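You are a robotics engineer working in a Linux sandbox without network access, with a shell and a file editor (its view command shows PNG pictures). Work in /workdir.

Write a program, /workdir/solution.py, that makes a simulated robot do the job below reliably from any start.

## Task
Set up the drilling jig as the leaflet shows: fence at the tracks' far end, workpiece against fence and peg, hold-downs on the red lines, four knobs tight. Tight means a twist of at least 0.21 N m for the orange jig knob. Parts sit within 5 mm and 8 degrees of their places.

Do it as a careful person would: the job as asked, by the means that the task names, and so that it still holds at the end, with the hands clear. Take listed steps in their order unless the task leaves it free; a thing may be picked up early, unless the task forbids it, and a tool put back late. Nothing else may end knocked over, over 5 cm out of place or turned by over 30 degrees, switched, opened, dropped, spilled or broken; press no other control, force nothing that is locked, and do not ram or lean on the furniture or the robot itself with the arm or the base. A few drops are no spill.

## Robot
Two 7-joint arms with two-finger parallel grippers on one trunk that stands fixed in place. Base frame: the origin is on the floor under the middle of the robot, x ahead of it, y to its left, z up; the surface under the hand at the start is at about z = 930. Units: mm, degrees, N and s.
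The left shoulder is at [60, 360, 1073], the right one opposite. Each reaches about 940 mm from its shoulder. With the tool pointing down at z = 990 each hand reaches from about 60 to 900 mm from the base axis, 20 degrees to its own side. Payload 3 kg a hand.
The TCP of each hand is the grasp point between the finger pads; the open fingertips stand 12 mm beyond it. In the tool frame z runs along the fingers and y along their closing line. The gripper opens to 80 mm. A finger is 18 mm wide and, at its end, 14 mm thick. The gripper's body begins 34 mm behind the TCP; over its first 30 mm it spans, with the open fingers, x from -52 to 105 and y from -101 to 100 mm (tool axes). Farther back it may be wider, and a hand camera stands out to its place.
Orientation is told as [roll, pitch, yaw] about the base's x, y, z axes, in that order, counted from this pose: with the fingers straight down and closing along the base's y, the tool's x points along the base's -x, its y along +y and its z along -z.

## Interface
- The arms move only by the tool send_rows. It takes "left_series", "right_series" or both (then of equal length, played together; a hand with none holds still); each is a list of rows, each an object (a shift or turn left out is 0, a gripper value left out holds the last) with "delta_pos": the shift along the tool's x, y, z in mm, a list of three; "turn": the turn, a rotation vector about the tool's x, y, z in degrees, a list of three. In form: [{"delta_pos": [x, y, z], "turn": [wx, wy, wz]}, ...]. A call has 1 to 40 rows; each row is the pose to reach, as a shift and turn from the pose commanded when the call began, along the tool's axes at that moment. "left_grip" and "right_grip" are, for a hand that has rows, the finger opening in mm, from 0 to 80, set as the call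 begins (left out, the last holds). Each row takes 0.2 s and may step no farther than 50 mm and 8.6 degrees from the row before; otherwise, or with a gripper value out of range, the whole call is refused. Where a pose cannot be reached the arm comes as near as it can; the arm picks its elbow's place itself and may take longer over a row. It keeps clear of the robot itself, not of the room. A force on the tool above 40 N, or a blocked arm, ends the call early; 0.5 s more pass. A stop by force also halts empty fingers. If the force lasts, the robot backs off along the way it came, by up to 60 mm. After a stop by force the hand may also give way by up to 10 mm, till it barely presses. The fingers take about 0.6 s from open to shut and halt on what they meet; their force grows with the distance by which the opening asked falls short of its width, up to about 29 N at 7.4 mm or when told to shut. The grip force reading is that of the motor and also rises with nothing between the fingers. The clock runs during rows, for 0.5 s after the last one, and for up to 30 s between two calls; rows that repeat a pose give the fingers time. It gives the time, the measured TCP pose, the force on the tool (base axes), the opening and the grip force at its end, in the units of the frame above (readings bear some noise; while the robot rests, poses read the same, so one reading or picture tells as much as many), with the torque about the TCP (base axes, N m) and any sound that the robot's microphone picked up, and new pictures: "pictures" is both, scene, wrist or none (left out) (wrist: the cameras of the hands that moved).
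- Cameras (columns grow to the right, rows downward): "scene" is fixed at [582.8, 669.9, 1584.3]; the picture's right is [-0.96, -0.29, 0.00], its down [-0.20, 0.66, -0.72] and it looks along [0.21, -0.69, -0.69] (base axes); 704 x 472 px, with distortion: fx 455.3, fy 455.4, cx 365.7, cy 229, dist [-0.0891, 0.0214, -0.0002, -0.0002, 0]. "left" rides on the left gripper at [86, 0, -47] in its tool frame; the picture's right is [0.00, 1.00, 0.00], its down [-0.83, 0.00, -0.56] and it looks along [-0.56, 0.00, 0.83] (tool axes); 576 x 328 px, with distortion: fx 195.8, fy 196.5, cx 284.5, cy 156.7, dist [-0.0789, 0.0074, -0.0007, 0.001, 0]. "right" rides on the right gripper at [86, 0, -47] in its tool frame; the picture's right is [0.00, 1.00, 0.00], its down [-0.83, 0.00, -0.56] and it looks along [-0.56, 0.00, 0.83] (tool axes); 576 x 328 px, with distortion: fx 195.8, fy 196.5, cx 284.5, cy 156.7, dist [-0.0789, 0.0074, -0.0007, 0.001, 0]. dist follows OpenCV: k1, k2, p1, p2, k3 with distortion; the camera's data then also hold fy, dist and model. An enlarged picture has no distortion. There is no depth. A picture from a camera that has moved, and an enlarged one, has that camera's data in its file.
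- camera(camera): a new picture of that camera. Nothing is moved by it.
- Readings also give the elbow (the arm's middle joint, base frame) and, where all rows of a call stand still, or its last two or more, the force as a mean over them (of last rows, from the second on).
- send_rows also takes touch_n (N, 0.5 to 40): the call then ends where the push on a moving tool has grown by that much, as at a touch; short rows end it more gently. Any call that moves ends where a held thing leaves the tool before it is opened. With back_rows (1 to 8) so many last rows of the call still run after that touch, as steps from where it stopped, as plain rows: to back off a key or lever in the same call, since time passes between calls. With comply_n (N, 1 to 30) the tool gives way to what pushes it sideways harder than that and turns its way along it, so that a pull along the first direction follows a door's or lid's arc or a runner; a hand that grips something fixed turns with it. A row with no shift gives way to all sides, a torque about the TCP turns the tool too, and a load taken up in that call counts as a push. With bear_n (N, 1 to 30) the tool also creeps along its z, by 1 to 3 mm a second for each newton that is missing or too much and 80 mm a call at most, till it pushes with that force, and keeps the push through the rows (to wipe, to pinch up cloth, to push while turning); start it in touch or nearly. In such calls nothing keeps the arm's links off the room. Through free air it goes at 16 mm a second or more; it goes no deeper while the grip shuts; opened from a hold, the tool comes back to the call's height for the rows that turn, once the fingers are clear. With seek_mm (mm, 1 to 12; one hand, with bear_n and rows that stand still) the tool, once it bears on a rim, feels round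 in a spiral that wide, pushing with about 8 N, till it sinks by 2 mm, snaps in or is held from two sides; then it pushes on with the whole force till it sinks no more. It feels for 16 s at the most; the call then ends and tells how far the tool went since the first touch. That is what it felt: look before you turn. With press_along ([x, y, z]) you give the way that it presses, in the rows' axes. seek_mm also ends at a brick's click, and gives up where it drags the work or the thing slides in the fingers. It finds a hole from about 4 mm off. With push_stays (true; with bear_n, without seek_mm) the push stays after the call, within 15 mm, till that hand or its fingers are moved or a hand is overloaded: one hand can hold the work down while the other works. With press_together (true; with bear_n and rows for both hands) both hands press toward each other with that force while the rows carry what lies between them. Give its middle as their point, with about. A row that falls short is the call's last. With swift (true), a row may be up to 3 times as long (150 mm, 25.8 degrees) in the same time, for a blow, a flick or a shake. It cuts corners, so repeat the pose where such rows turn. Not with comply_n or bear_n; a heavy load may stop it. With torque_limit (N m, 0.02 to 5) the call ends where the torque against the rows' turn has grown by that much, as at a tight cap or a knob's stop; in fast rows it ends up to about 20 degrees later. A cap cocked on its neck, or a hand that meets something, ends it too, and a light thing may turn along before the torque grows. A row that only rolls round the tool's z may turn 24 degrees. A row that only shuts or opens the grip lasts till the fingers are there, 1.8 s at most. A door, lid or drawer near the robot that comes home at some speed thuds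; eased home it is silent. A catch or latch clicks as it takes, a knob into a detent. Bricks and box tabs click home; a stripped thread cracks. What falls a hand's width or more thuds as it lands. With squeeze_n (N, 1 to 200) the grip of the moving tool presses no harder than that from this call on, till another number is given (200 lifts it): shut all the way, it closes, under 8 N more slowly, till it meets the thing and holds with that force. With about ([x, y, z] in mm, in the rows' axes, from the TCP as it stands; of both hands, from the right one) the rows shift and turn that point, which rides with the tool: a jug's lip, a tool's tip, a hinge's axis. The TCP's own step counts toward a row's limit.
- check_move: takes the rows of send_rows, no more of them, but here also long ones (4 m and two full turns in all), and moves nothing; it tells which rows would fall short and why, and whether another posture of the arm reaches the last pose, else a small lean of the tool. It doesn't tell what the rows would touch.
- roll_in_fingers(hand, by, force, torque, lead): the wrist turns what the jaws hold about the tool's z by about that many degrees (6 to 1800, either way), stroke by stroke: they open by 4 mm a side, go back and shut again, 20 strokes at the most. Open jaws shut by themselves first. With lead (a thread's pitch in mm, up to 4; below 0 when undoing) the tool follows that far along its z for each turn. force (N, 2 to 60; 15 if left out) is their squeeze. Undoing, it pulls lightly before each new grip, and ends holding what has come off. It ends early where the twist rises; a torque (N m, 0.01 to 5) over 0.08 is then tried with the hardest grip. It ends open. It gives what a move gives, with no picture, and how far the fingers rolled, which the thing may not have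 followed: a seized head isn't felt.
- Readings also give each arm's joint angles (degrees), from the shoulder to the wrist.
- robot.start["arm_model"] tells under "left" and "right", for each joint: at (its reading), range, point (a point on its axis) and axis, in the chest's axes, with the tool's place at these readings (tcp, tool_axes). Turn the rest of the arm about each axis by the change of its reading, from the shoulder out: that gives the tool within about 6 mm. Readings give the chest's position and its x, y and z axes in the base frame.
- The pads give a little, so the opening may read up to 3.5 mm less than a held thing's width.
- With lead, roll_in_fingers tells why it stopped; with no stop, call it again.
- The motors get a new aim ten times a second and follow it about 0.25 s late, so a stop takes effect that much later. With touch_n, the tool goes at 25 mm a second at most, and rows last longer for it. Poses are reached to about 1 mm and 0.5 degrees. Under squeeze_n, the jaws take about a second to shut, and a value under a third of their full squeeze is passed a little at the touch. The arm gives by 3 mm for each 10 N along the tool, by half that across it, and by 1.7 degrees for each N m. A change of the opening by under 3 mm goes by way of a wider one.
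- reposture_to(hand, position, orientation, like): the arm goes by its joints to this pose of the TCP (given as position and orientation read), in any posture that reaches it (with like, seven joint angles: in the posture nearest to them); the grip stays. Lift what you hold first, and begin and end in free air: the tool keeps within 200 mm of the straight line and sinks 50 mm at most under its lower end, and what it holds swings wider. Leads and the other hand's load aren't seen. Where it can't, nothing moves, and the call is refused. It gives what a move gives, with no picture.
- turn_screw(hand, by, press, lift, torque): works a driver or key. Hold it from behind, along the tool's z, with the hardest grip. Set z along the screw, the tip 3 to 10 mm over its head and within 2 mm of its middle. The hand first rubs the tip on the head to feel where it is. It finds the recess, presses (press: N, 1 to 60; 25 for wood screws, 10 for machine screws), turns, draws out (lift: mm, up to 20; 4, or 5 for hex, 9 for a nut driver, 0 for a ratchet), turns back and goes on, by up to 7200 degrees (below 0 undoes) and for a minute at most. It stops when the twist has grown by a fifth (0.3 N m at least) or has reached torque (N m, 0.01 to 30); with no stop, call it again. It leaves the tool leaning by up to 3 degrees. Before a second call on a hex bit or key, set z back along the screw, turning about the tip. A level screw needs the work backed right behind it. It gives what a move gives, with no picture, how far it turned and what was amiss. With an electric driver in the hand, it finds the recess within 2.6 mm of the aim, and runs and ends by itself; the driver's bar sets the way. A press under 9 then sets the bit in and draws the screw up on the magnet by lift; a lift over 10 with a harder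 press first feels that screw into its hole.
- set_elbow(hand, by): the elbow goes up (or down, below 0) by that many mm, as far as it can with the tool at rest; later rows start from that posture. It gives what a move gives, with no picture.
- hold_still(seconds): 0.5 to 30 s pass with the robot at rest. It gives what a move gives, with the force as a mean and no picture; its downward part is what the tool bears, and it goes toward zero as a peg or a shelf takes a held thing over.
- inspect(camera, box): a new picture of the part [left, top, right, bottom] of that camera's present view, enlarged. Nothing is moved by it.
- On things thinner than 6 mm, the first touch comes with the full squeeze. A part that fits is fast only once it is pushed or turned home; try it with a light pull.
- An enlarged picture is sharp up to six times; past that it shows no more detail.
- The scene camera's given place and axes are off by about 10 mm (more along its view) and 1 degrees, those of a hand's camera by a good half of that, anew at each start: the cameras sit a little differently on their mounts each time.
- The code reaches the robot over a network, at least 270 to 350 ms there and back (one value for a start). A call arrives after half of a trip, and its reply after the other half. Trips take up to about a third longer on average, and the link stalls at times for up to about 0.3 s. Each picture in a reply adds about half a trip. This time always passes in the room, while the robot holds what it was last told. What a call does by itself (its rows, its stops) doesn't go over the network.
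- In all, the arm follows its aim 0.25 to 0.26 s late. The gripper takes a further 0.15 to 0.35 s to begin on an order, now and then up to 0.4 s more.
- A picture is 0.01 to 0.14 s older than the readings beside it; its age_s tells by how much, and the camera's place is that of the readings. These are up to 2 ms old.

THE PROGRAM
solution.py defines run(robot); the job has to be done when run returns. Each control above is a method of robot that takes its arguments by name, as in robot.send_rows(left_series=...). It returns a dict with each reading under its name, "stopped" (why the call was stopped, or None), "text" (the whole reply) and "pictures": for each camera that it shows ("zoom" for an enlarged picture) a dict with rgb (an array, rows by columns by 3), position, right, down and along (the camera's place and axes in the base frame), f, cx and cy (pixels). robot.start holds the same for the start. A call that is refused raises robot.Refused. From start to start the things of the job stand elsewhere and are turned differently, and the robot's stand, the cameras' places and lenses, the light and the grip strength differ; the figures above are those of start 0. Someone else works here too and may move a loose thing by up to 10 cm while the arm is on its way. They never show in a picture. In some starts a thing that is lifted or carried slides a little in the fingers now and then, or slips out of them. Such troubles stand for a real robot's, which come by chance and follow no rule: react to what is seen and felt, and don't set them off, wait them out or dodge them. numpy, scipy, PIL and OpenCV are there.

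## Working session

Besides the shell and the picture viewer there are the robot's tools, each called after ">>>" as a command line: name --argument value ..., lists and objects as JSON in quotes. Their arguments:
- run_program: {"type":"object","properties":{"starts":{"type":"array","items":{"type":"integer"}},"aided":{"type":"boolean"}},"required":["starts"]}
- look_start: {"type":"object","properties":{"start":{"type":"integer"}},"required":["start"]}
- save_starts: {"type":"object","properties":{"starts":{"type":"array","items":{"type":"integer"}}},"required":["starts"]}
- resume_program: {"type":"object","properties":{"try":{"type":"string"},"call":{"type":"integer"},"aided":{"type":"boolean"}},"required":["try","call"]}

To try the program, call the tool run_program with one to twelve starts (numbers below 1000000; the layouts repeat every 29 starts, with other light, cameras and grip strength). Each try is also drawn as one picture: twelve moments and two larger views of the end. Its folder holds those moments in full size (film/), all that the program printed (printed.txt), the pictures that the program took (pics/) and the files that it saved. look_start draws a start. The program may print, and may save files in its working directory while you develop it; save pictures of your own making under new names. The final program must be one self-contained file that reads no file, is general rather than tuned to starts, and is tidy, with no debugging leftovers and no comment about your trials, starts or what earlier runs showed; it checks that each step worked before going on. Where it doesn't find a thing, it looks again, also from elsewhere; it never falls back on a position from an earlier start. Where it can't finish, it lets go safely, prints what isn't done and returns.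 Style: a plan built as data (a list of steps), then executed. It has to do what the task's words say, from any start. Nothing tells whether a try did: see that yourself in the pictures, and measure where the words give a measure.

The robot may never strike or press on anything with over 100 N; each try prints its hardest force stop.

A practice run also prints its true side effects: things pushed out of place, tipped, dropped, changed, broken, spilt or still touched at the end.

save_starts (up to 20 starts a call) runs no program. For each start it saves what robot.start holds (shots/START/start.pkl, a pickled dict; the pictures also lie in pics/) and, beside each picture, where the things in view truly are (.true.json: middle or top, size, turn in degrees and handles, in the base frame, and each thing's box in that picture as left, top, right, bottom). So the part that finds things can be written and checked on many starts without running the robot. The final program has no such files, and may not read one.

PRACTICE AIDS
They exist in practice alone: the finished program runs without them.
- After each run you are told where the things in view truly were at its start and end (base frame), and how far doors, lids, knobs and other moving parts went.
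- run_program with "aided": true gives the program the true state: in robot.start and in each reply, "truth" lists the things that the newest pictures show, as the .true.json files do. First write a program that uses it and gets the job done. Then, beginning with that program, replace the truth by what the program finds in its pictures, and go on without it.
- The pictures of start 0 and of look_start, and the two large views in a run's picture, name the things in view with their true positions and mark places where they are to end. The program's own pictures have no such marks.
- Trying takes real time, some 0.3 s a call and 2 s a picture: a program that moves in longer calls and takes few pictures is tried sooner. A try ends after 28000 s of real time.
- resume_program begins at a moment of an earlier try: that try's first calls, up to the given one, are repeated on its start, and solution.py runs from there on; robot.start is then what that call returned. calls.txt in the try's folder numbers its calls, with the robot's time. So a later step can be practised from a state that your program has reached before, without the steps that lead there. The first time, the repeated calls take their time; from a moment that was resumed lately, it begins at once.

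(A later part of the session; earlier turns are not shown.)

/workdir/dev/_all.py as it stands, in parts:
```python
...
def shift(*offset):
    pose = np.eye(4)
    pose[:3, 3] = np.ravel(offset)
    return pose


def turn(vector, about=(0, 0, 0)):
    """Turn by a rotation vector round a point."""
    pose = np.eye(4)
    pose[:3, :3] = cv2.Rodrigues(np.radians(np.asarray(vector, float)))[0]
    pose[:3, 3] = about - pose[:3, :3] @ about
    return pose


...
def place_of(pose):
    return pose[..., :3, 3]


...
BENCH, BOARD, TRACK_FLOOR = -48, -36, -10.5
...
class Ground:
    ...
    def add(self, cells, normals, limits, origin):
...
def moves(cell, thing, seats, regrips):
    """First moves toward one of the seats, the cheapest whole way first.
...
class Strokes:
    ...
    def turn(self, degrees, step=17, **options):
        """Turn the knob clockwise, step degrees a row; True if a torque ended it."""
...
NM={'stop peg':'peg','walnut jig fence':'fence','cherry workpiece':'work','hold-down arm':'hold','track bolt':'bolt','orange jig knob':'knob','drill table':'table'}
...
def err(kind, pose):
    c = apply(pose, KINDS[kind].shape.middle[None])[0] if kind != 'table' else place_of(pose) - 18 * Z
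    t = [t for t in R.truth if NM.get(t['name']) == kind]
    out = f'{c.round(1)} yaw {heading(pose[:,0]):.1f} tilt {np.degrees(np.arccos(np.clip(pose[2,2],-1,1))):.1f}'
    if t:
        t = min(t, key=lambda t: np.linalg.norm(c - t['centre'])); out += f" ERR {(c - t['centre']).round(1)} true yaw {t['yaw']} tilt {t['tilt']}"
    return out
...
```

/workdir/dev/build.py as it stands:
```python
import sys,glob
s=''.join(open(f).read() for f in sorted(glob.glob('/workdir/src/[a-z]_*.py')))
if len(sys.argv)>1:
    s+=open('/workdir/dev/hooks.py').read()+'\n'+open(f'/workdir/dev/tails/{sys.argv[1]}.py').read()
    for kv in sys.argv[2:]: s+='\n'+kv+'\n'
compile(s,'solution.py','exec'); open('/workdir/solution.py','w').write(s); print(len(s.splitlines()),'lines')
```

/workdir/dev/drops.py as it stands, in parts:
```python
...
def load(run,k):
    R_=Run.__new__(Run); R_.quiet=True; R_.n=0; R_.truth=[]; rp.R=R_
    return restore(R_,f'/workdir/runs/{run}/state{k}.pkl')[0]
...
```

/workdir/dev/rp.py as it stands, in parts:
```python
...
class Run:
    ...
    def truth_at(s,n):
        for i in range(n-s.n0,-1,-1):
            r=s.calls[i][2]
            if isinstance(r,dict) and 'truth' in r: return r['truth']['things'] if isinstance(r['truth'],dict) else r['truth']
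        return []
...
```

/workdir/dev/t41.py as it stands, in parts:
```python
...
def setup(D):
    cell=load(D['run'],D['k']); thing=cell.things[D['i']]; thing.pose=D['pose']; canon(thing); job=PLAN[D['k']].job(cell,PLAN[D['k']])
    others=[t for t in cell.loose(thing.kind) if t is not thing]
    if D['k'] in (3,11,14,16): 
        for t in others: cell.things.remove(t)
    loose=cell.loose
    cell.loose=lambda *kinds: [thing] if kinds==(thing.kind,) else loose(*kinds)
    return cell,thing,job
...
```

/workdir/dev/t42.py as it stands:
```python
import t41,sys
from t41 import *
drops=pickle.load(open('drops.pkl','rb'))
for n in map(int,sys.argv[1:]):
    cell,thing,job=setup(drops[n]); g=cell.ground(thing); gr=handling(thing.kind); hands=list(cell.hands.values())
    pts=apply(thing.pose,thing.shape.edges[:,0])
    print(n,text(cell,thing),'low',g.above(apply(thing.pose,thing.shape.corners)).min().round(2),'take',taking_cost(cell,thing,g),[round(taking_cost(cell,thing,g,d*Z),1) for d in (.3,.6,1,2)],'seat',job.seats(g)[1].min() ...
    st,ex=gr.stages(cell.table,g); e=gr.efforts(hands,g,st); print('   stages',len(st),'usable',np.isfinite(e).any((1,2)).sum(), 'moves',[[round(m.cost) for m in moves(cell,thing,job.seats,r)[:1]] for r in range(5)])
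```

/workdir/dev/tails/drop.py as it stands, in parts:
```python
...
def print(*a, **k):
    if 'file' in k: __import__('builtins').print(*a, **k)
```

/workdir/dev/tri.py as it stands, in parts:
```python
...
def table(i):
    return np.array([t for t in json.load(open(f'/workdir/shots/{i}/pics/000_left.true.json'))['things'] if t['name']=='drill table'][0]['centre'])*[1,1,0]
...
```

```bash
cd /workdir; sed -i 's/lambda r, c, t: (R.say(.ROOM., r, t.kind/lambda r, c, t, **k: (R.say("ROOM", r, k, t.kind/' dev/tails/drop.py; python3 dev/build.py again "LIMIT=4200" "CASES={1804.1:('031_start27',6,7),1823.4:('031_start13',10,12)}"; grep -aE "TROUBLE|relocate|PICK|confirm|table|locate fence" runs/031_start27/log.txt | awk -F'[][ ]' '$2>=896 && $2<=1400' | sed -E 's/ [0-9]+s\]/]/; s/  +/ /g; s/ true yaw / ty /' | grep -av "locate [a-z]* \[.*\] 0\.[0-2]" | cut -c1-150 | head -30
```

```text
2325 lines
[896] TROUBLE the fence slipped out of the fingers
[900] locate fence [900] 0.64 [ 773.5 83.7 1012. ] yaw -133.5 tilt 56.1 ERR [-3.5 -2.3 -6. ] ty -46.0 tilt 54
[910] locate fence [910] 0.67 [808.1 107.4 971.3] yaw 48.0 tilt 65.0 ERR [ 31.1 21.4 -46.7] ty -46.0 tilt 54
[931] locate fence [931] 0.32 [777.8 83.8 998.2] yaw 43.1 tilt 7.6 ERR [ 0.8 -2.2 -19.8] ty -46.0 tilt 54
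[932] locate fence [932] 0.33 [777.8 83.7 998.2] yaw 43.1 tilt 7.6 ERR [ 0.8 -2.3 -19.8] ty -46.0 tilt 54
[936] locate fence [936] -0.03 [703.3 96.3 958.3] yaw 35.4 tilt 0.0 ERR [-73.7 10.3 -59.7] ty -46.0 tilt 54
[1024] relocate False fence 0.67 [808.1 107.4 971.3] yaw 48.0 tilt 65.0 ERR [ 68.1 -77.6 -27.7] ty -67.0 tilt 68
[1024] TROUBLE there is no fence that can be taken
[1035] table [723.2 -13.1 960. ] yaw 7.2 tilt 0.0 ERR [ 0.2 -0.1 -0. ] ty -83.0 tilt 0
[1055] locate fence [1055] 0.50 [740.4 188.6 991.7] yaw -158.2 tilt 14.0 ERR [ 0.4 3.6 -7.3] ty -67.0 tilt 68
[1056] locate fence [1056] 0.51 [ 733.4 193.4 1001.6] yaw -154.5 tilt 20.0 ERR [-6.6 8.4 2.6] ty -67.0 tilt 68
[1077] locate fence [1077] -0.02 [737.1 254. 958.3] yaw 34.4 tilt 0.0 ERR [ -2.9 69. -40.7] ty -67.0 tilt 68
[1147] locate fence [1147] 0.39 [740.6 184. 991.7] yaw -157.7 tilt 14.0 ERR [ 0.6 -1. -7.3] ty -67.0 tilt 68
[1149] locate fence [1149] 0.32 [716.7 246.4 963.2] yaw 22.6 tilt 11.5 ERR [-23.3 61.4 -35.8] ty -67.0 tilt 68
[1150] relocate False fence 0.38 [740.4 188.6 991.7] yaw -158.2 tilt 14.0 ERR [ 0.4 3.6 -7.3] ty -67.0 tilt 68
[1150] TROUBLE the fence is no longer where it lay
[1159] locate fence [1159] 0.51 [740.4 188.5 991.7] yaw -158.1 tilt 14.0 ERR [ 0.4 3.5 -7.3] ty -67.0 tilt 68
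[1160] locate fence [1160] 0.50 [ 734.4 190.8 1001.6] yaw -154.4 tilt 20.0 ERR [-5.6 5.8 2.6] ty -67.0 tilt 68
[1197] locate fence [1197] -0.10 [701.4 388.1 958.3] yaw 178.4 tilt 0.0 ERR [-38.6 203.1 -40.7] ty -67.0 tilt 68
[1258] locate fence [1258] 0.38 [740.6 184.5 991.7] yaw -157.6 tilt 14.0 ERR [ 0.6 -0.5 -7.3] ty -67.0 tilt 68
[1260] locate fence [1260] 0.32 [716.5 246.8 963.9] yaw 22.7 tilt 11.6 ERR [-23.5 61.8 -35.1] ty -67.0 tilt 68
[1261] locate fence [1261] 0.36 [779.9 97.1 994. ] yaw 24.3 tilt 0.0 ERR [ 39.9 -87.9 -5. ] ty -67.0 tilt 68
[1261] relocate False fence 0.37 [740.4 188.5 991.7] yaw -158.1 tilt 14.0 ERR [ 0.4 3.5 -7.3] ty -67.0 tilt 68
[1261] TROUBLE the fence is no longer where it lay
[1272] table [723.2 -13.6 960. ] yaw 7.3 tilt 0.0 ERR [ 0.2 -0.6 -0. ] ty -83.0 tilt 0
[1281] locate fence [1281] 0.52 [741.2 188.7 991.7] yaw -158.4 tilt 14.0 ERR [ 1.2 3.7 -7.3] ty -67.0 tilt 68
[1282] locate fence [1282] 0.49 [ 735.3 190.9 1001.6] yaw -154.6 tilt 20.0 ERR [-4.7 5.9 2.6] ty -67.0 tilt 68
[1379] locate fence [1379] 0.61 [737.8 189.7 996.9] yaw -157.1 tilt 11.8 ERR [-2.2 4.7 -2.1] ty -67.0 tilt 68
[1379] locate fence [1379, 1281] 0.53 [739.4 186.8 997.8] yaw -156.8 tilt 11.6 ERR [-0.6 1.8 -1.2] ty -67.0 tilt 68
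[1381] relocate True fence 0.61 [739.2 186.9 997.8] yaw -156.7 tilt 11.6 ERR [-0.8 1.9 -1.2] ty -67.0 tilt 68
```

>>> resume_program --try "031_start13" --call 1002 --aided true

```text
start 13: the program crashed; ended at 2356 s after 261 calls; force stops 0; side effects: none; picture: runs/032_start13/film.png
truly, at the start (base frame, mm): stop peg middle [887.0, 373.0, 964.0], turned 103.0 degrees; walnut jig fence middle [757.0, 230.0, 958.0], turned 1.0 degrees; cherry workpiece middle [655.0, -169.0, 952.0], turned 0.0 degrees; hold-down arm middle [810.0, -151.0, 958.0], turned 156.0 degrees; hold-down arm middle [831.0, -313.0, 949.0], turned -163.0 degrees; track bolt middle [744.0, 292.0, 967.0], turned 100.0 degrees; track bolt middle [844.0, 395.0, 967.0], turned -37.0 degrees; track bolt middle [874.0, 300.0, 967.0], turned -66.0 degrees; track bolt middle [529.0, 416.0, 955.0], turned -135.0 degrees; orange jig knob middle [588.0, -245.0, 953.0], turned -117.0 degrees; orange jig knob middle [620.0, -403.0, 941.0], turned -149.0 degrees; orange jig knob middle [680.0, -285.0, 953.0], turned 128.0 degrees; orange jig knob middle [739.0, -385.0, 941.0], turned 147.0 degrees; drill table middle [710.0, 40.0, 960.0], turned -90.0 degrees; jig parts board middle [740.0, 40.0, 946.0], turned -90.0 degrees
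truly, at the end (base frame, mm): stop peg middle [758.0, 114.0, 980.0], turned -82.0 degrees; walnut jig fence middle [796.0, 40.0, 994.0], turned 90.0 degrees; cherry workpiece middle [655.0, -169.0, 952.0], turned 0.0 degrees; hold-down arm middle [771.0, -246.0, 949.0], turned -120.0 degrees; hold-down arm middle [831.0, -313.0, 949.0], turned -163.0 degrees; track bolt middle [729.0, -60.0, 992.0], turned 90.0 degrees; track bolt middle [729.0, 140.0, 992.0], turned -88.0 degrees; track bolt middle [796.0, -60.0, 992.0], turned -91.0 degrees; track bolt middle [795.0, 140.0, 992.0], turned -91.0 degrees; orange jig knob middle [588.0, -245.0, 953.0], turned -117.0 degrees; orange jig knob middle [620.0, -403.0, 941.0], turned -149.0 degrees; orange jig knob middle [795.0, 140.0, 1027.0], turned 106.0 degrees; orange jig knob middle [796.0, -60.0, 1027.0], turned 15.0 degrees; drill table middle [710.0, 40.0, 960.0], turned -90.0 degrees; jig parts board middle [740.0, 40.0, 946.0], turned -90.0 degrees; leaflet middle [1049.0, 32.0, 1063.0], turned -90.0 degrees
truly, parts that move: end chest top drawer slides from 0 (shut) to 420 (open) mm: 0 at the start, 0 to 0 on the way, 0 at the end; end chest second drawer slides from 0 (shut) to 420 (open) mm: 0 at the start, 0 to 0 on the way, 0 at the end
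left clamp bolt: there is no bolt that can be taken
Traceback (most recent call last):
  File "solution.py", line 2321, in run
    raise SystemError(f'test build {done[-1:]}')
SystemError: test build [(12, 261)]
```

```bash
cd /workdir; cp dev/final_029.py solution.py; cat /tmp/c1.txt | cut -c1-170; awk -F'[][ ]' '$2>=897 && $2<=1026' runs/031_start27/log.txt | sed -E 's/ [0-9]+s\]/]/; s/ M \[[^]]*\]//; s/ q \[[^]]*\]//; s/  +/ /g; s/ true yaw / ty /' | grep -a "fence.* 0\.[3-9]\|TROUBLE\|stopped\|^\[9[01]\|^\[102" | cut -c1-150 | head -24; cd dev; python3 - <<'EOF'
from rp import *
r=Run('031_start27'); last=None
for i,(nm,k,rep) in enumerate(r.calls):
    if 890<i<1030 and isinstance(rep,dict) and 'truth' in rep:
        t=r.truth_at(i); s=[(x['name'][:6],x['centre'],x['yaw'],x['tilt']) for x in t if NM.get(x['name']) in('fence','table')]
        if s and s!=last: print(i,nm,s)
        last=s or last
EOF
```

```text
   ok   602 k 12 [ -45. -172.   -9.] up [-0.72 -0.    0.69] x-90 y-0 z-90 T[710.  39.] aside:knob push180@180 1 13s
   ok   631 k 12 [ -41. -201.  -26.] up [-0.  0.  1.] x93 y-177 z62 T[709. -11.] push100@-177 0 9s
   ok   666 k 12 [  -9. -182.   -8.] up [-0.57  0.06  0.82] x-80 y7 z-88 T[712. -10.] push180@180 1 5s
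work 3 / 3 helped 3 26 s
   FAIL 371 k 14 [  41. -102.   26.] up [ 0.27 -0.   -0.96] x82 y-8 z82 T[711.  40.]  47s
   ok   374 k 13 [  55. -162.   -5.] up [-0.51  0.86 -0.  ] x-30 y-30 z-120 T[710.  40.] push140@-180 92 71 42 2 32s
   ok   387 k 13 [ 123. -162.  -24.] up [ 0. -1. -0.] x-161 y175 z-71 T[709. -60.] push70@-1 95 70 40 1 33s
hold 2 / 3 helped 2 112 s
   ok   1 k 1 [ 12. 162. -28.] up [-1.  0.  0.] x35 y94 z4 T[710.  40.] push180@-180 41 24 30s
   ok   9 k 1 [100. 349. -28.] up [-1.  0.  0.] x178 y179 z89 T[760.  90.] push70@135 39 22 21s
   FAIL 48 k 1 [101. 250. -28.] up [-1. -0.  0.] x-25 y88 z-2 T[710. -60.] aside:bolt aside:bolt push30@-3 push30@-2 push30@-2 181s
peg 2 / 3 helped 2 232 s
   ok   129 k 11 [-132.   -3.  -29.] up [ 0.    0.99 -0.13] x180 y90 z90 T[710.  90.] push180@90 61 43 0 35s
   ok   131 k 11 [-170.   71.  -41.] up [-0.    0.99 -0.13] x167 y77 z77 T[710.  90.] push100@135 61 43 0 28s
   ok   137 k 2 [151. 283. -29.] up [ 0.    0.99 -0.13] x-110 y160 z160 T[760.  90.] push140@90 77 44 0 15s
   ok   145 k 3 [-93. 162. -12.] up [-0.  0.  1.] x-174 y-84 z-176 T[710. -10.] push30@180 4 19s
   ok   157 k 10 [-163.  100.  -35.] up [ 0.    0.91 -0.41] x-66 y-156 z-156 T[709. -60.] push45@114 65 43 0 23s
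   ok   163 k 10 [-156.   60.  -35.] up [ 0.    0.91 -0.41] x-36 y-126 z-126 T[711.  89.] push140@90 push70@180 61 43 0 90s
   ok   170 k 2 [-158.   87.  -34.] up [-0.89 -0.   -0.46] x30 y-60 z-150 T[710.  40.] push45@120 54 0 18s
bolt 7 / 7 helped 7 228 s
   FAIL 483 k 6 [156. -15. -20.] up [-0. -0.  1.] x2 y92 z25 T[710.  90.] push30@92 push30@-90 push30@-90 push30@92 push30@92 15s
   FAIL 487 k 6 [188.   2. -20.] up [-0.  0.  1.] x12 y102 z-76 T[711.  40.] push30@90 push30@90 push30@-90 push30@-90 push30@-90 33s
   FAIL 499 k 6 [104.   9.  23.] up [-0.29  0.22  0.93] x39 y125 z0 T[710.  40.] push30@-90 push30@90 push30@-45 push45@-90 push30@90 14s
   FAIL 505 k 6 [143.  16.  10.] up [-0.19 -0.18  0.96] x-44 y48 z0 T[723. -14.] push30@98 push30@-82 push30@98 push30@53 push30@-82 30s
   FAIL 508 k 6 [106. -24.  35.] up [-0.95  0.11  0.28] x42 y112 z20 T[710.  39.] push30@0 5s
   FAIL 511 k 6 [133. -19.  12.] up [-0.26  0.27  0.93] x49 y134 z0 T[710.  39.] push30@90 4s
   FAIL 512 k 6 [82. 19. 32.] up [-0.34  0.13  0.93] x22 y109 z0 T[710.  40.] push30@-71 push30@-71 push70@-45 push30@90 push30@-90 13s
   ok   528 k 6 [82. 40. 32.] up [-0.3   0.21  0.93] x37 y123 z0 T[710.  90.] push30@-57 26 2 3s
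   FAIL 529 k 6 [65.  9. 41.] up [-0.83 -0.08  0.56] x169 y-94 z180 T[710.  90.] push180@90 aside:bolt push30@-92 push30@-91 push35@-176 30s
   FAIL 534 k 6 [ 61. 173.  19.] up [-0.95  0.19  0.26] x-90 y-35 z-128 T[710.  40.] push35@55 push35@-124 push35@-123 aside:bolt push30@-135 17s
   ok   536 k 6 [ 10. 182. -20.] up [0. 0. 1.] x90 y-180 z-86 T[710.  90.] push45@45 2 9s
   FAIL 539 k 6 [97. 27. 25.] up [-1. -0.  0.] x-96 y56 z-34 T[710.  90.] push35@-34 3s
   ok   543 k 6 [65. -1. 41.] up [-0.87 -0.08  0.48] x169 y-93 z180 T[710.  39.] push180@90 26 2s
   ok   550 k 6 [77. 75. 41.] up [-0.77 -0.14  0.62] x-155 y-55 z-138 T[719.  86.] push30@-46 push30@-47 22 1 4s
   ok   567 k 6 [ 22. 192. -20.] up [-0.  0.  1.] x-96 y-6 z-110 T[710. -60.] push180@180 3 8s
   FAIL 582 k 6 [99. 21. 25.] up [-1.  0. -0.] x-112 y-115 z155 T[710.  39.] push70@45 push30@-90 push30@90 push30@90 push30@-90 19s
   ok   593 k 6 [ 64. 213. -11.] up [-1.  0.  0.] x131 y-171 z99 T[722.  87.] push30@-127 push30@17 push30@17 push30@143 9 35s
   FAIL 599 k 6 [111. 119.  25.] up [-1. -0.  0.] x145 y-64 z-154 T[722.  87.] push35@34 aside:bolt push30@-57 push30@-57 push30@-82 26s
fence 6 / 18 helped 6 272 s
   FAIL 243 k 7 [177.  13. -25.] up [-0.  0. -1.] x130 y40 z-31 T[719.  86.]  41s
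knob 0 / 1 helped 0 41 s
[900] locate fence [900] 0.64 [ 773.5 83.7 1012. ] yaw -133.5 tilt 56.1 ERR [-3.5 -2.3 -6. ] ty -46.0 tilt 54
[902] l 9 {'left_grip': 80.0} [558.2, 258.2, 1128.4] [-0.3, 24.9, -172.6] F [0.0, 0.6, 0.0] g 79.9 
[905] l 27 [400.6, 421.2, 1122.1] [0.1, 0.2, 0.1] F [0.8, -0.1, -0.1] g 79.9 
[906] set_elbow left [400.4, 421.3, 1122.0] [-51.6, 271.9, 1365.0] [-29, -40, 16, 146, 10, 73, -20] None
[908] r 29 {'right_grip': 80.0} [764.8, -34.1, 1117.0] [0.0, 24.9, -173.1] F [0.0, -0.1, -0.2] g 79.3 
[910] locate fence [910] 0.67 [808.1 107.4 971.3] yaw 48.0 tilt 65.0 ERR [ 31.1 21.4 -46.7] ty -46.0 tilt 54
[912] r 29 [396.8, -414.6, 1118.1] [0.0, -0.1, -0.2] F [0.2, 0.2, 0.5] g 79.3 
[914] l 27 {'left_grip': 80.0} [529.1, -7.0, 1126.3] [0.0, 25.2, -172.8] F [0.6, -0.4, 0.0] g 79.9 
[917] l 27 [398.6, 418.2, 1120.4] [0.0, -0.1, -0.1] F [0.0, 0.3, 0.1] g 79.9 
[918] set_elbow left [398.9, 418.5, 1120.4] [-68.7, 314.6, 1372.4] [-16, -39, 5, 148, 3, 72, -13] None
[931] locate fence [931] 0.32 [777.8 83.8 998.2] yaw 43.1 tilt 7.6 ERR [ 0.8 -2.2 -19.8] ty -46.0 tilt 54
[932] locate fence [932] 0.33 [777.8 83.7 998.2] yaw 43.1 tilt 7.6 ERR [ 0.8 -2.3 -19.8] ty -46.0 tilt 54
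[1021] locate fence [1021] 0.08 [743.5 154.9 993.2] yaw 17.0 tilt 4.2 ERR [ 3.5 -30.1 -5.8] ty -67.0 tilt 68
[1022] locate fence [1022] 0.21 [753.3 115.8 994. ] yaw 10.3 tilt 0.0 ERR [ 13.3 -69.2 -5. ] ty -67.0 tilt 68
[1023] locate fence [1023] 0.19 [738.8 174.7 994. ] yaw 15.1 tilt 0.0 ERR [ -1.2 -10.3 -5. ] ty -67.0 tilt 68
[1024] locate fence [1024] 0.14 [700.8 69.1 994. ] yaw 96.5 tilt 0.0 ERR [ -39.2 -115.9 -5. ] ty -67.0 tilt 68
[1024] relocate False fence 0.67 [808.1 107.4 971.3] yaw 48.0 tilt 65.0 ERR [ 68.1 -77.6 -27.7] ty -67.0 tilt 68
[1024] TROUBLE there is no fence that can be taken
[1026] l 29 [399.2, 419.1, 1121.6] [0.3, 0.1, 0.1] F [0.3, 0.8, 0.5] g 79.9 
891 send_rows [('walnut', [765.0, 197.0, 958.0], 0.0, 0), ('drill ', [723.0, -13.0, 960.0], -83.0, 0)]
892 send_rows [('walnut', [765.0, 197.0, 962.0], 0.0, 0), ('drill ', [723.0, -13.0, 960.0], -83.0, 0)]
893 check_move [('walnut', [766.0, 197.0, 962.0], 0.0, 0), ('drill ', [723.0, -13.0, 960.0], -83.0, 0)]
894 send_rows [('walnut', [789.0, 110.0, 1044.0], -34.0, 5), ('drill ', [723.0, -13.0, 960.0], -83.0, 0)]
895 send_rows [('walnut', [777.0, 86.0, 1018.0], -46.0, 54), ('drill ', [723.0, -13.0, 960.0], -83.0, 0)]
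905 send_rows [('walnut', [777.0, 86.0, 1018.0], -46.0, 54)]
908 send_rows [('walnut', [777.0, 86.0, 1018.0], -46.0, 54), ('drill ', [723.0, -13.0, 960.0], -83.0, 0)]
912 send_rows [('walnut', [777.0, 86.0, 1018.0], -46.0, 54)]
914 send_rows [('walnut', [777.0, 86.0, 1018.0], -46.0, 54), ('drill ', [723.0, -13.0, 960.0], -83.0, 0)]
917 send_rows [('walnut', [777.0, 86.0, 1018.0], -46.0, 54)]
920 send_rows [('walnut', [777.0, 86.0, 1018.0], -46.0, 54), ('drill ', [723.0, -13.0, 960.0], -83.0, 0)]
926 send_rows [('walnut', [777.0, 86.0, 1018.0], -46.0, 54)]
928 send_rows [('walnut', [777.0, 86.0, 1018.0], -46.0, 54), ('drill ', [723.0, -13.0, 960.0], -83.0, 0)]
955 send_rows [('walnut', [777.0, 86.0, 1018.0], -46.0, 54)]
957 send_rows [('walnut', [777.0, 86.0, 1018.0], -46.0, 54), ('drill ', [723.0, -13.0, 960.0], -83.0, 0)]
960 send_rows [('walnut', [777.0, 86.0, 1018.0], -46.0, 54)]
962 send_rows [('walnut', [777.0, 86.0, 1018.0], -46.0, 54), ('drill ', [723.0, -13.0, 960.0], -83.0, 0)]
965 send_rows [('walnut', [777.0, 86.0, 1018.0], -46.0, 54)]
967 send_rows [('walnut', [777.0, 86.0, 1018.0], -46.0, 54), ('drill ', [723.0, -13.0, 960.0], -83.0, 0)]
972 send_rows [('walnut', [777.0, 86.0, 1018.0], -46.0, 54)]
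985 send_rows [('walnut', [777.0, 86.0, 1018.0], -46.0, 54), ('drill ', [723.0, -13.0, 960.0], -83.0, 0)]
994 send_rows [('walnut', [777.0, 86.0, 1018.0], -46.0, 54)]
1003 send_rows [('walnut', [766.0, 114.0, 1015.0], -72.0, 37), ('drill ', [723.0, -13.0, 960.0], -83.0, 0)]
1007 send_rows [('walnut', [764.0, 112.0, 1015.0], -68.0, 43)]
1009 send_rows [('walnut', [764.0, 112.0, 1015.0], -68.0, 43), ('drill ', [723.0, -13.0, 960.0], -83.0, 0)]
1013 send_rows [('walnut', [771.0, 115.0, 1014.0], -76.0, 62), ('drill ', [723.0, -13.0, 960.0], -83.0, 0)]
1017 send_rows [('walnut', [740.0, 185.0, 999.0], -67.0, 68), ('drill ', [723.0, -13.0, 960.0], -83.0, 0)]
1026 send_rows [('walnut', [740.0, 185.0, 999.0], -67.0, 68)]
```

```bash
cd /workdir/dev; export OMP_NUM_THREADS=1 OPENBLAS_NUM_THREADS=1; python3 t42.py 48; cat > t46.py <<'EOF'
import t41,sys
from t41 import *
drops=pickle.load(open('drops.pkl','rb')); seen=set()
for n,D in enumerate(drops):
    if D['kind']!='peg': continue
    cell,thing,job=setup(D); key=tuple((place_of(cell.table)[:2]/10).round())
    if key in seen: continue
    seen.add(key); cell.things=[thing]; out=[]
    for yaw in (0,90):
        thing.pose=cell.table@shift(-20,250,BOARD+8)@turn(yaw*Z)@turn(90*Y)
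        out.append([[round(m.cost) for m in moves(cell,thing,job.seats,r)[:1]] for r in (0,3)])
    print(key,out)
EOF
python3 t46.py
```

```text
48 [101. 250. -28.] up [-1. -0.  0.] x-25 y88 z-2 T[710. -60.] low -24.02 take inf [np.float64(inf), np.float64(inf), np.float64(inf), np.float64(inf)] seat 0.3631054210869095
   stages 72 usable 72 moves [[], [], [], [], []]
(np.float64(71.0), np.float64(4.0)) [[[], [34]], [[21], [21]]]
(np.float64(76.0), np.float64(9.0)) [[[], [34]], [[21], [21]]]
(np.float64(76.0), np.float64(-1.0)) [[[], [35]], [[21], [21]]]
(np.float64(71.0), np.float64(-6.0)) [[[], [36]], [[21], [21]]]
(np.float64(71.0), np.float64(9.0)) [[[], [34]], [[21], [21]]]
```

```bash
cd /workdir && ls && ls dev | head -80 && wc -l src/* solution.py && diff -q solution.py dev/final_029.py; cat dev/build.py
```

```text
dev
pics
runs
shots
solution.py
src
src_022
src_023
src_024
src_025
src_027
src_028
src_029
start0
_all.py
build.py
cal0.npy
cal0.py
cal1.py
cal2.py
cal3.py
drops.pkl
drops.py
e26.py
ed.py
fin.py
final_029.py
fing.py
gather.py
hooks.py
hs.py
k1.py
k10.py
k11.py
k11b.py
k12.py
k13.py
k14.py
k15.py
k2.py
k3.py
k4.py
k5.py
k6.py
k7.py
k8.py
k9.py
k9b.py
ld.py
lg.sh
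lib0.py
loads_a.pkl
loads_b.pkl
ls.py
mont.py
mounts.pkl
mounts_fix.pkl
off.py
p1.py
p2.py
p3.py
p4.py
res_bolt.pkl
res_fence.pkl
res_hold.pkl
res_knob.pkl
res_peg.pkl
res_work.pkl
rp.py
sm.sh
t1.py
t10.py
t11.py
t12.py
t13.py
t14.py
t15.py
t16.py
t17.py
t18.py
t19.py
t2.py
t20.py
t21.py
t22.py
t23.py
t24.py
t25.py
t26.py
t27.py
t3.py
t30.py
t31.py
t32.pkl
   187 src/a_geometry.py
   110 src/b_parts.py
   311 src/c_vision.py
   104 src/d_room.py
   231 src/e_hand.py
   322 src/f_cell.py
   165 src/g_plan.py
   269 src/h_skills.py
   407 src/i_jobs.py
    97 src/j_run.py
  2153 solution.py
  4356 total
import sys,glob
s=''.join(open(f).read() for f in sorted(glob.glob('/workdir/src/[a-z]_*.py')))
if len(sys.argv)>1:
    s+=open('/workdir/dev/hooks.py').read()+'\n'+open(f'/workdir/dev/tails/{sys.argv[1]}.py').read()
    for kv in sys.argv[2:]: s+='\n'+kv+'\n'
compile(s,'solution.py','exec'); open('/workdir/solution.py','w').write(s); print(len(s.splitlines()),'lines')
```

```bash
cd /workdir && diff -ru src_029 src | head -700
```

```text
diff -ru src_029/b_parts.py src/b_parts.py
--- src_029/b_parts.py	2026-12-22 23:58:24.615535332 +0000
+++ src/b_parts.py	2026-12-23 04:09:20.540643116 +0000
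@@ -85,6 +85,7 @@
     return [(turn(angle * axis), np.arange(0, period, step)) for angle in angles]
 
 
+BLOCKS = ('fence', 'work')
 KINDS = dict(
     fence=Kind(fence_shape(), 'walnut', 1, lying(X, [0], 180, 3), lying(Y, (20, 40, 65, 90), 360, 3) + lying(X, (7, 14), 360, 3)),
     work=Kind(Shape('cherry', 5, .4).prism(rectangle(-28, 28, -65, 65), 0, 20), 'cherry', 1, lying(X, [0], 180, 5),
@@ -97,7 +98,7 @@
     peg=Kind(Shape('red', 2.5, .4).prism(circle(8), 0, 45), 'red', 1, lying(Y, [0], 1, 1) + lying(Y, [90], 180, 10),
              lying(Y, (35, 65), 360, 10)),
     bolt=Kind(bolt_shape(), 'steel', 4, lying(X, [0], 180, 12) + lying(X, [98], 360, 9) + lying(Y, [101], 360, 9),
-              lying(X, (30, 65, 130), 360, 9)))
+              lying(X, (30, 65, 130), 360, 9) + lying(Y, (30, 60), 360, 9)))
 
 
 @functools.lru_cache(32)
diff -ru src_029/f_cell.py src/f_cell.py
--- src_029/f_cell.py	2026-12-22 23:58:24.615707476 +0000
+++ src/f_cell.py	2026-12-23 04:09:20.540418335 +0000
@@ -37,7 +37,7 @@
         self.table = self.sighted = shift(730, 0, 930 - BENCH)      # as last measured, and as last seen whole
         self.refusal, self.calibrated, self.table_drawn = robot.Refused, False, False
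         self.base = self.board = self.last_lost = self.last_grip = None
-        self.failed_grips, self.used_stages = [], []
+        self.failed_grips, self.used_stages, self.used_pushes = [], [], []
         self.things, self.fitted = [], {}       # fitted: the thing in the jig for each step's name
         self.anchor_board()
 
@@ -186,14 +186,19 @@
             for side, station in stations:
                 if not any(self.wanted(kind) for kind in kinds) and (thorough or near is not None or not kinds):
                     return
-                self.scan(self.visit(side, station), kinds)
+                self.scan(self.visit(side, station), kinds, thorough)
 
-    def scan(self, hand, kinds):
-        """Enlarge each patch of a part's colour that isn't known yet, and try the part's outline on it."""
+    def scan(self, hand, kinds, thorough=False):
+        """Enlarge each patch of a part's colour that isn't known yet, and try the part's outline on it.
+
+        A thorough look takes in what may lie on the fence or the workpiece.
+        """
         wide, eye = hand.look(), place_of(hand.at @ hand.mount)
         for kind in (kind for kind in KINDS if kind in kinds):
             size, ground = KINDS[kind].size, self.ground()
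-            places = blobs(wide, kind, [(MARKINGS, self.table), (wide.gripper, wide.tool), *self.parts()], ground)
+            known = [(thing.shape, thing.pose) for thing in self.things
+                     if not thorough or thing.kind not in BLOCKS or kind in BLOCKS]
+            places = blobs(wide, kind, [(MARKINGS, self.table), (wide.gripper, wide.tool), *known], ground)
             places = [place for place in places
                       if unit(eye - place)[2] > .64 and on_bench(apply(inverse(self.table), place[None])[0])]
             for place in places[:self.wanted(kind) + 3]:
diff -ru src_029/g_plan.py src/g_plan.py
--- src_029/g_plan.py	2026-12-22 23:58:24.615654831 +0000
+++ src/g_plan.py	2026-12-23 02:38:50.678456258 +0000
@@ -77,7 +77,8 @@
 @functools.cache
 def handling(kind):
     if kind == 'peg':
-        return Handling(kind, turns(0 * Z, 90 * Y), pinches([9 * Z, 36 * Z], spokes(30), 16, MIDDLE + END + CORNERS))
+        return Handling(kind, turns(0 * Z, 90 * Y), pinches([9 * Z, 36 * Z], spokes(30), 16, MIDDLE + END + CORNERS)
+                        + pinches([22.5 * Z], (Z, -Z), 45, END + CORNERS, 4, False))
     if kind == 'bolt':
         return Handling(kind, turns(0 * Z, 98 * X, 101 * Y),
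                         pinches([36 * Z], spokes(30), 7.8, MIDDLE) + pinches([29 * Z], spokes(30), 7.8, MIDDLE + END, .5)
diff -ru src_029/h_skills.py src/h_skills.py
--- src_029/h_skills.py	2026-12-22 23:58:24.615673248 +0000
+++ src/h_skills.py	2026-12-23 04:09:20.540537415 +0000
@@ -129,7 +129,8 @@
 
 def pusher(cell, thing, point, way, travel, twists=range(0, 360, 90)):
     """The hand and the pose in which its shut fingertips meet a thing over a point at its foot; None without room."""
-    ground, aside, top = cell.ground(thing), np.cross(Z, way), apply(thing.pose, thing.shape.corners)[:, 2].max()
+    ground, aside, points = cell.ground(thing), np.cross(Z, way), apply(thing.pose, thing.shape.edges[:, 0])
+    top = points[abs((points - point) @ aside) < 10, 2].max(initial=point[2] + 6) - 2
     tools, rises = [], []
     for twist, forward, sideways, rise in grid(twists, (0, 10, 20, 30, 40), span(30, 15), (2.6, 7, 12)):
         tool = turn(sideways * way - forward * aside) @ turn((heading(way) + twist) * Z) @ DOWN
@@ -166,27 +167,53 @@
     return stopped
 
 
-def make_room(cell, thing):
-    """Push a thing that the fingers can't get round to where they best can, or tip it over; False if there is no way."""
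-    ground = cell.ground(thing)
-    points = apply(thing.pose, thing.shape.edges[:, 0])
-    middle, along = points.mean(0), heading(np.linalg.svd((points - points.mean(0))[:, :2], full_matrices=False)[2][0])
-    block = thing.kind in ('fence', 'work')
-    on_edge = block and abs(thing.pose[2, 2]) < .5
-    angles = np.add.outer([along] if block else [along, heading(cell.table[:, 0])], range(0, 360, 90)).ravel()
-    height = points[:, 2].max() - 12 if on_edge else points[:, 2].min()
-    options, now = [], taking_cost(cell, thing, ground)
-    for travel, angle in grid([35], angles[1::2]) if on_edge else grid((30, 45, 70, 100, 140, 180), angles):
-        way, aside = turn(angle * Z)[:3, :2].T
-        back = ((points - middle) @ way)[abs((points - middle) @ aside) < 10].min()
-        point = np.r_[(middle + back * way)[:2], height]
-        free = ground.above(points + np.linspace(4, travel, 12)[:, None, None] * way, -1).min() > -2
-        cost = 0 if on_edge else max(taking_cost(cell, thing, ground, part * way) for part in (travel - 8, travel))
-        if free and cost < now - 1 and pusher(cell, thing, point, way, travel):
-            options.append((cost + travel / 40, point, way, travel))
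-    if options:
-        push(cell, thing, *min(options, key=lambda option: option[0])[1:], force=22)
-    return bool(options)
+def rear_points(points, way):
+    """Places at the rear of a thing's points from which to push it that way, each with its distance from the middle."""
+    middle, aside = points.mean(0), np.cross(Z, way)
+    across = (points - middle) @ aside
+    for off in np.r_[0, np.outer((.5, 1), (across.min(), across.max())).ravel()]:
+        strip = points[abs(across - off) < 10]
+        if len(strip):
+            point = middle + off * aside + ((strip - middle) @ way).min() * way
+            yield abs(off), np.r_[point[:2], strip[:, 2].min()]
+
+
+def free_pushes(cell, ground, points, on_edge):
+    """Ways and distances by which a thing can slide, and whether it is to be tipped over that way."""
+    along = heading(np.linalg.svd((points - points.mean(0))[:, :2], full_matrices=False)[2][0])
+    angles = np.r_[along + np.arange(0, 360, 90), heading(cell.table[:, 0]) + np.arange(0, 360, 45)]
+    pushes = [(along + side, 35, True) for side in (90, -90) if on_edge]
+    for angle, travel, tips in pushes + list(itertools.product(angles, (30, 45, 70, 100, 140, 180), [False])):
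+        way = turn(angle * Z)[:3, 0]
+        if (ground.above(points + np.linspace(4, travel, 24)[:, None, None] * way, -1).min() > -2
+                and on_bench(apply(inverse(cell.table), points + travel * way).mean(0))):
+            yield way, travel, tips
+
+
+def make_room(cell, thing, anyhow=False):
+    """Push a thing that the fingers can't get round to where they best can, or tip it over; False if there is no way.
+
+    With anyhow, a push that only brings it into the open, or nearer, will do.
+    """
+    ground, points = cell.ground(thing), apply(thing.pose, thing.shape.edges[:, 0])
+    on_edge = thing.kind in BLOCKS and abs(thing.pose[2, 2]) < .5
+    options, now = [], np.inf if anyhow else taking_cost(cell, thing, ground)
+    for way, travel, tips in free_pushes(cell, ground, points, on_edge):
+        if anyhow:
+            cost = max(-ground.above(points + travel * way, 25).min(), 0) / 4 + travel * way[0] / 20
+        else:
+            cost = 0 if tips else max(taking_cost(cell, thing, ground, part * way) for part in (travel - 8, travel))
+        for off, point in rear_points(points, way) if cost < now - 1 else []:
+            point[2] = points[:, 2].max() - 12 if tips else point[2]
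+            repeats = sum(np.linalg.norm(point - used) < 12 for used in cell.used_pushes)
+            options.append((cost + travel / 40 + off / 4 + 10 * repeats, point, way, travel))
+    for _, point, way, travel in sorted(options, key=lambda option: option[0]):
+        if pusher(cell, thing, point, way, travel):
+            cell.used_pushes.append(point)
+            push(cell, thing, point, way, travel, force=22)
+            cell.relocate(thing)
+            return True
+    return False
 
 
 # ---------------------------------------------------------------- turning
diff -ru src_029/i_jobs.py src/i_jobs.py
--- src_029/i_jobs.py	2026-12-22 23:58:24.615688803 +0000
+++ src/i_jobs.py	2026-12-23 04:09:20.539882744 +0000
@@ -48,8 +48,9 @@
 
     def aim(self):
         """Measure what the part goes onto."""
-        for name in self.step.over:
-            self.cell.measure(self.cell.fitted[name])
+        for bolt in (self.cell.fitted[name] for name in self.step.over):
+            if not self.cell.measure(bolt):
+                self.cell.measure(bolt, 33)
         if not self.step.over:
             self.cell.refit_table(self.cell.view_of(place_of(self.goals()[0]) * (1, 1, 0) + self.cell.table[2, 3] * Z, 200))
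 
@@ -59,7 +60,7 @@
             direct = moves(self.cell, thing, self.seats, 0)
             return not self.cell.on_table(thing, 85), direct[0].cost if direct else np.inf
 
-        for _ in range(4):
+        for _ in range(5):
             for thing in sorted(self.cell.loose(self.step.kind), key=rank):
                 for move in moves(self.cell, thing, self.seats, 3)[:1]:
                     return thing, move
@@ -69,13 +70,17 @@
 
     def free(self, thing):
         """Make room round a thing, or else at its goal; False if there is nothing to be done."""
-        cell, place = self.cell, place_of(self.goals()[0])
-        if np.isfinite(self.seats(cell.ground(thing))[1]).any():
-            if not cell.relocate(thing) or moves(cell, thing, self.seats, 3) or make_room(cell, thing):
-                return True
-            place = thing.middle
-        spans = {other: np.linalg.norm(other.middle - place) for other in cell.loose(*KINDS) if other is not thing}
-        return any(set_aside(cell, other, place) for other in sorted(spans, key=spans.get) if spans[other] < 140)
+        cell = self.cell
+        if not np.isfinite(self.seats(cell.ground(thing))[1]).any():
+            return self.clear(place_of(self.goals()[0]), thing)
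+        if not cell.relocate(thing) or moves(cell, thing, self.seats, 3):
+            return True
+        return make_room(cell, thing) or self.clear(thing.middle, thing) or make_room(cell, thing, anyhow=True)
+
+    def clear(self, place, spared):
+        """Set aside the nearest loose thing that can be taken away from a place; False if there is none."""
+        spans = {other: np.linalg.norm(other.middle - place) for other in self.cell.loose(*KINDS) if other is not spared}
+        return any(set_aside(self.cell, other, place) for other in sorted(spans, key=spans.get) if spans[other] < 140)
 
     def bring_in(self, thing, move):
         """Take a part and seat it in the jig, with new grips on the way where needed."""
@@ -140,7 +145,10 @@
         slip_over(self.cell, hand, goal, self.rise, self.touch)
         ahead = (place_of(self.target) - place_of(hand.at @ hand.held)) @ self.way
         if self.step.over and abs(ahead) > 1.5:
+            before = place_of(hand.at)
             hand.slide(shift(ahead * self.way) @ hand.aim, .5, touch_n=4)
+            for bolt in (self.cell.fitted[name] for name in self.step.over):
+                bolt.pose = shift((place_of(hand.at) - before) @ self.way * self.way) @ bolt.pose
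 
     def finish(self):
         self.check()
@@ -184,13 +192,19 @@
             hand.slide(outside, 3)
         raise Trouble('the bolt does not enter the track')
 
+    def is_in_track(self, reach):
+        """Whether the bolt is seen near its pose, and there stands within the track."""
+        if not self.cell.measure(self.thing, reach):
+            return False
+        return self.error[0] + self.step.place[0] > TRACK_ENTRY + BOLT_HEAD / 2 and abs(self.error[1]) < 4
+
     def check(self):
         """Measure the bolt; if it isn't where it should be, look along the whole track."""
-        if self.cell.measure(self.thing):
+        if self.is_in_track(12):
             return
         for x in range(-90, int(self.step.place[0]) + 30, 60):
             self.thing.pose = self.cell.table @ shift(x, *self.step.place[1:])
-            if self.cell.measure(self.thing, 33):
+            if self.is_in_track(33):
                 return
         self.cell.forget(self.thing)
         raise Trouble('it is not in the track')
@@ -204,6 +218,8 @@
             way = np.sign(ahead) * self.way
             point = place_of(self.thing.pose) - 3.9 * way - TRACK_FLOOR * Z
             push(self.cell, self.thing, point, way, abs(ahead), self.step.place[0] == FAR_END, (0, 180))
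+        if ahead > 60:
+            self.cell.forget(self.thing)
         raise Trouble('the bolt does not slide to its place')
 
 
diff -ru src_029/j_run.py src/j_run.py
--- src_029/j_run.py	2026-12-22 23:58:24.615644132 +0000
+++ src/j_run.py	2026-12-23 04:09:20.538991620 +0000
@@ -65,7 +65,7 @@
 
 def persist(cell, name, action):
     """Do something till it works."""
-    cell.failed_grips, cell.used_stages = [], []
+    cell.failed_grips, cell.used_stages, cell.used_pushes = [], [], []
     for attempt in range(ATTEMPTS):
         cell.last_grip = None
         try:
```

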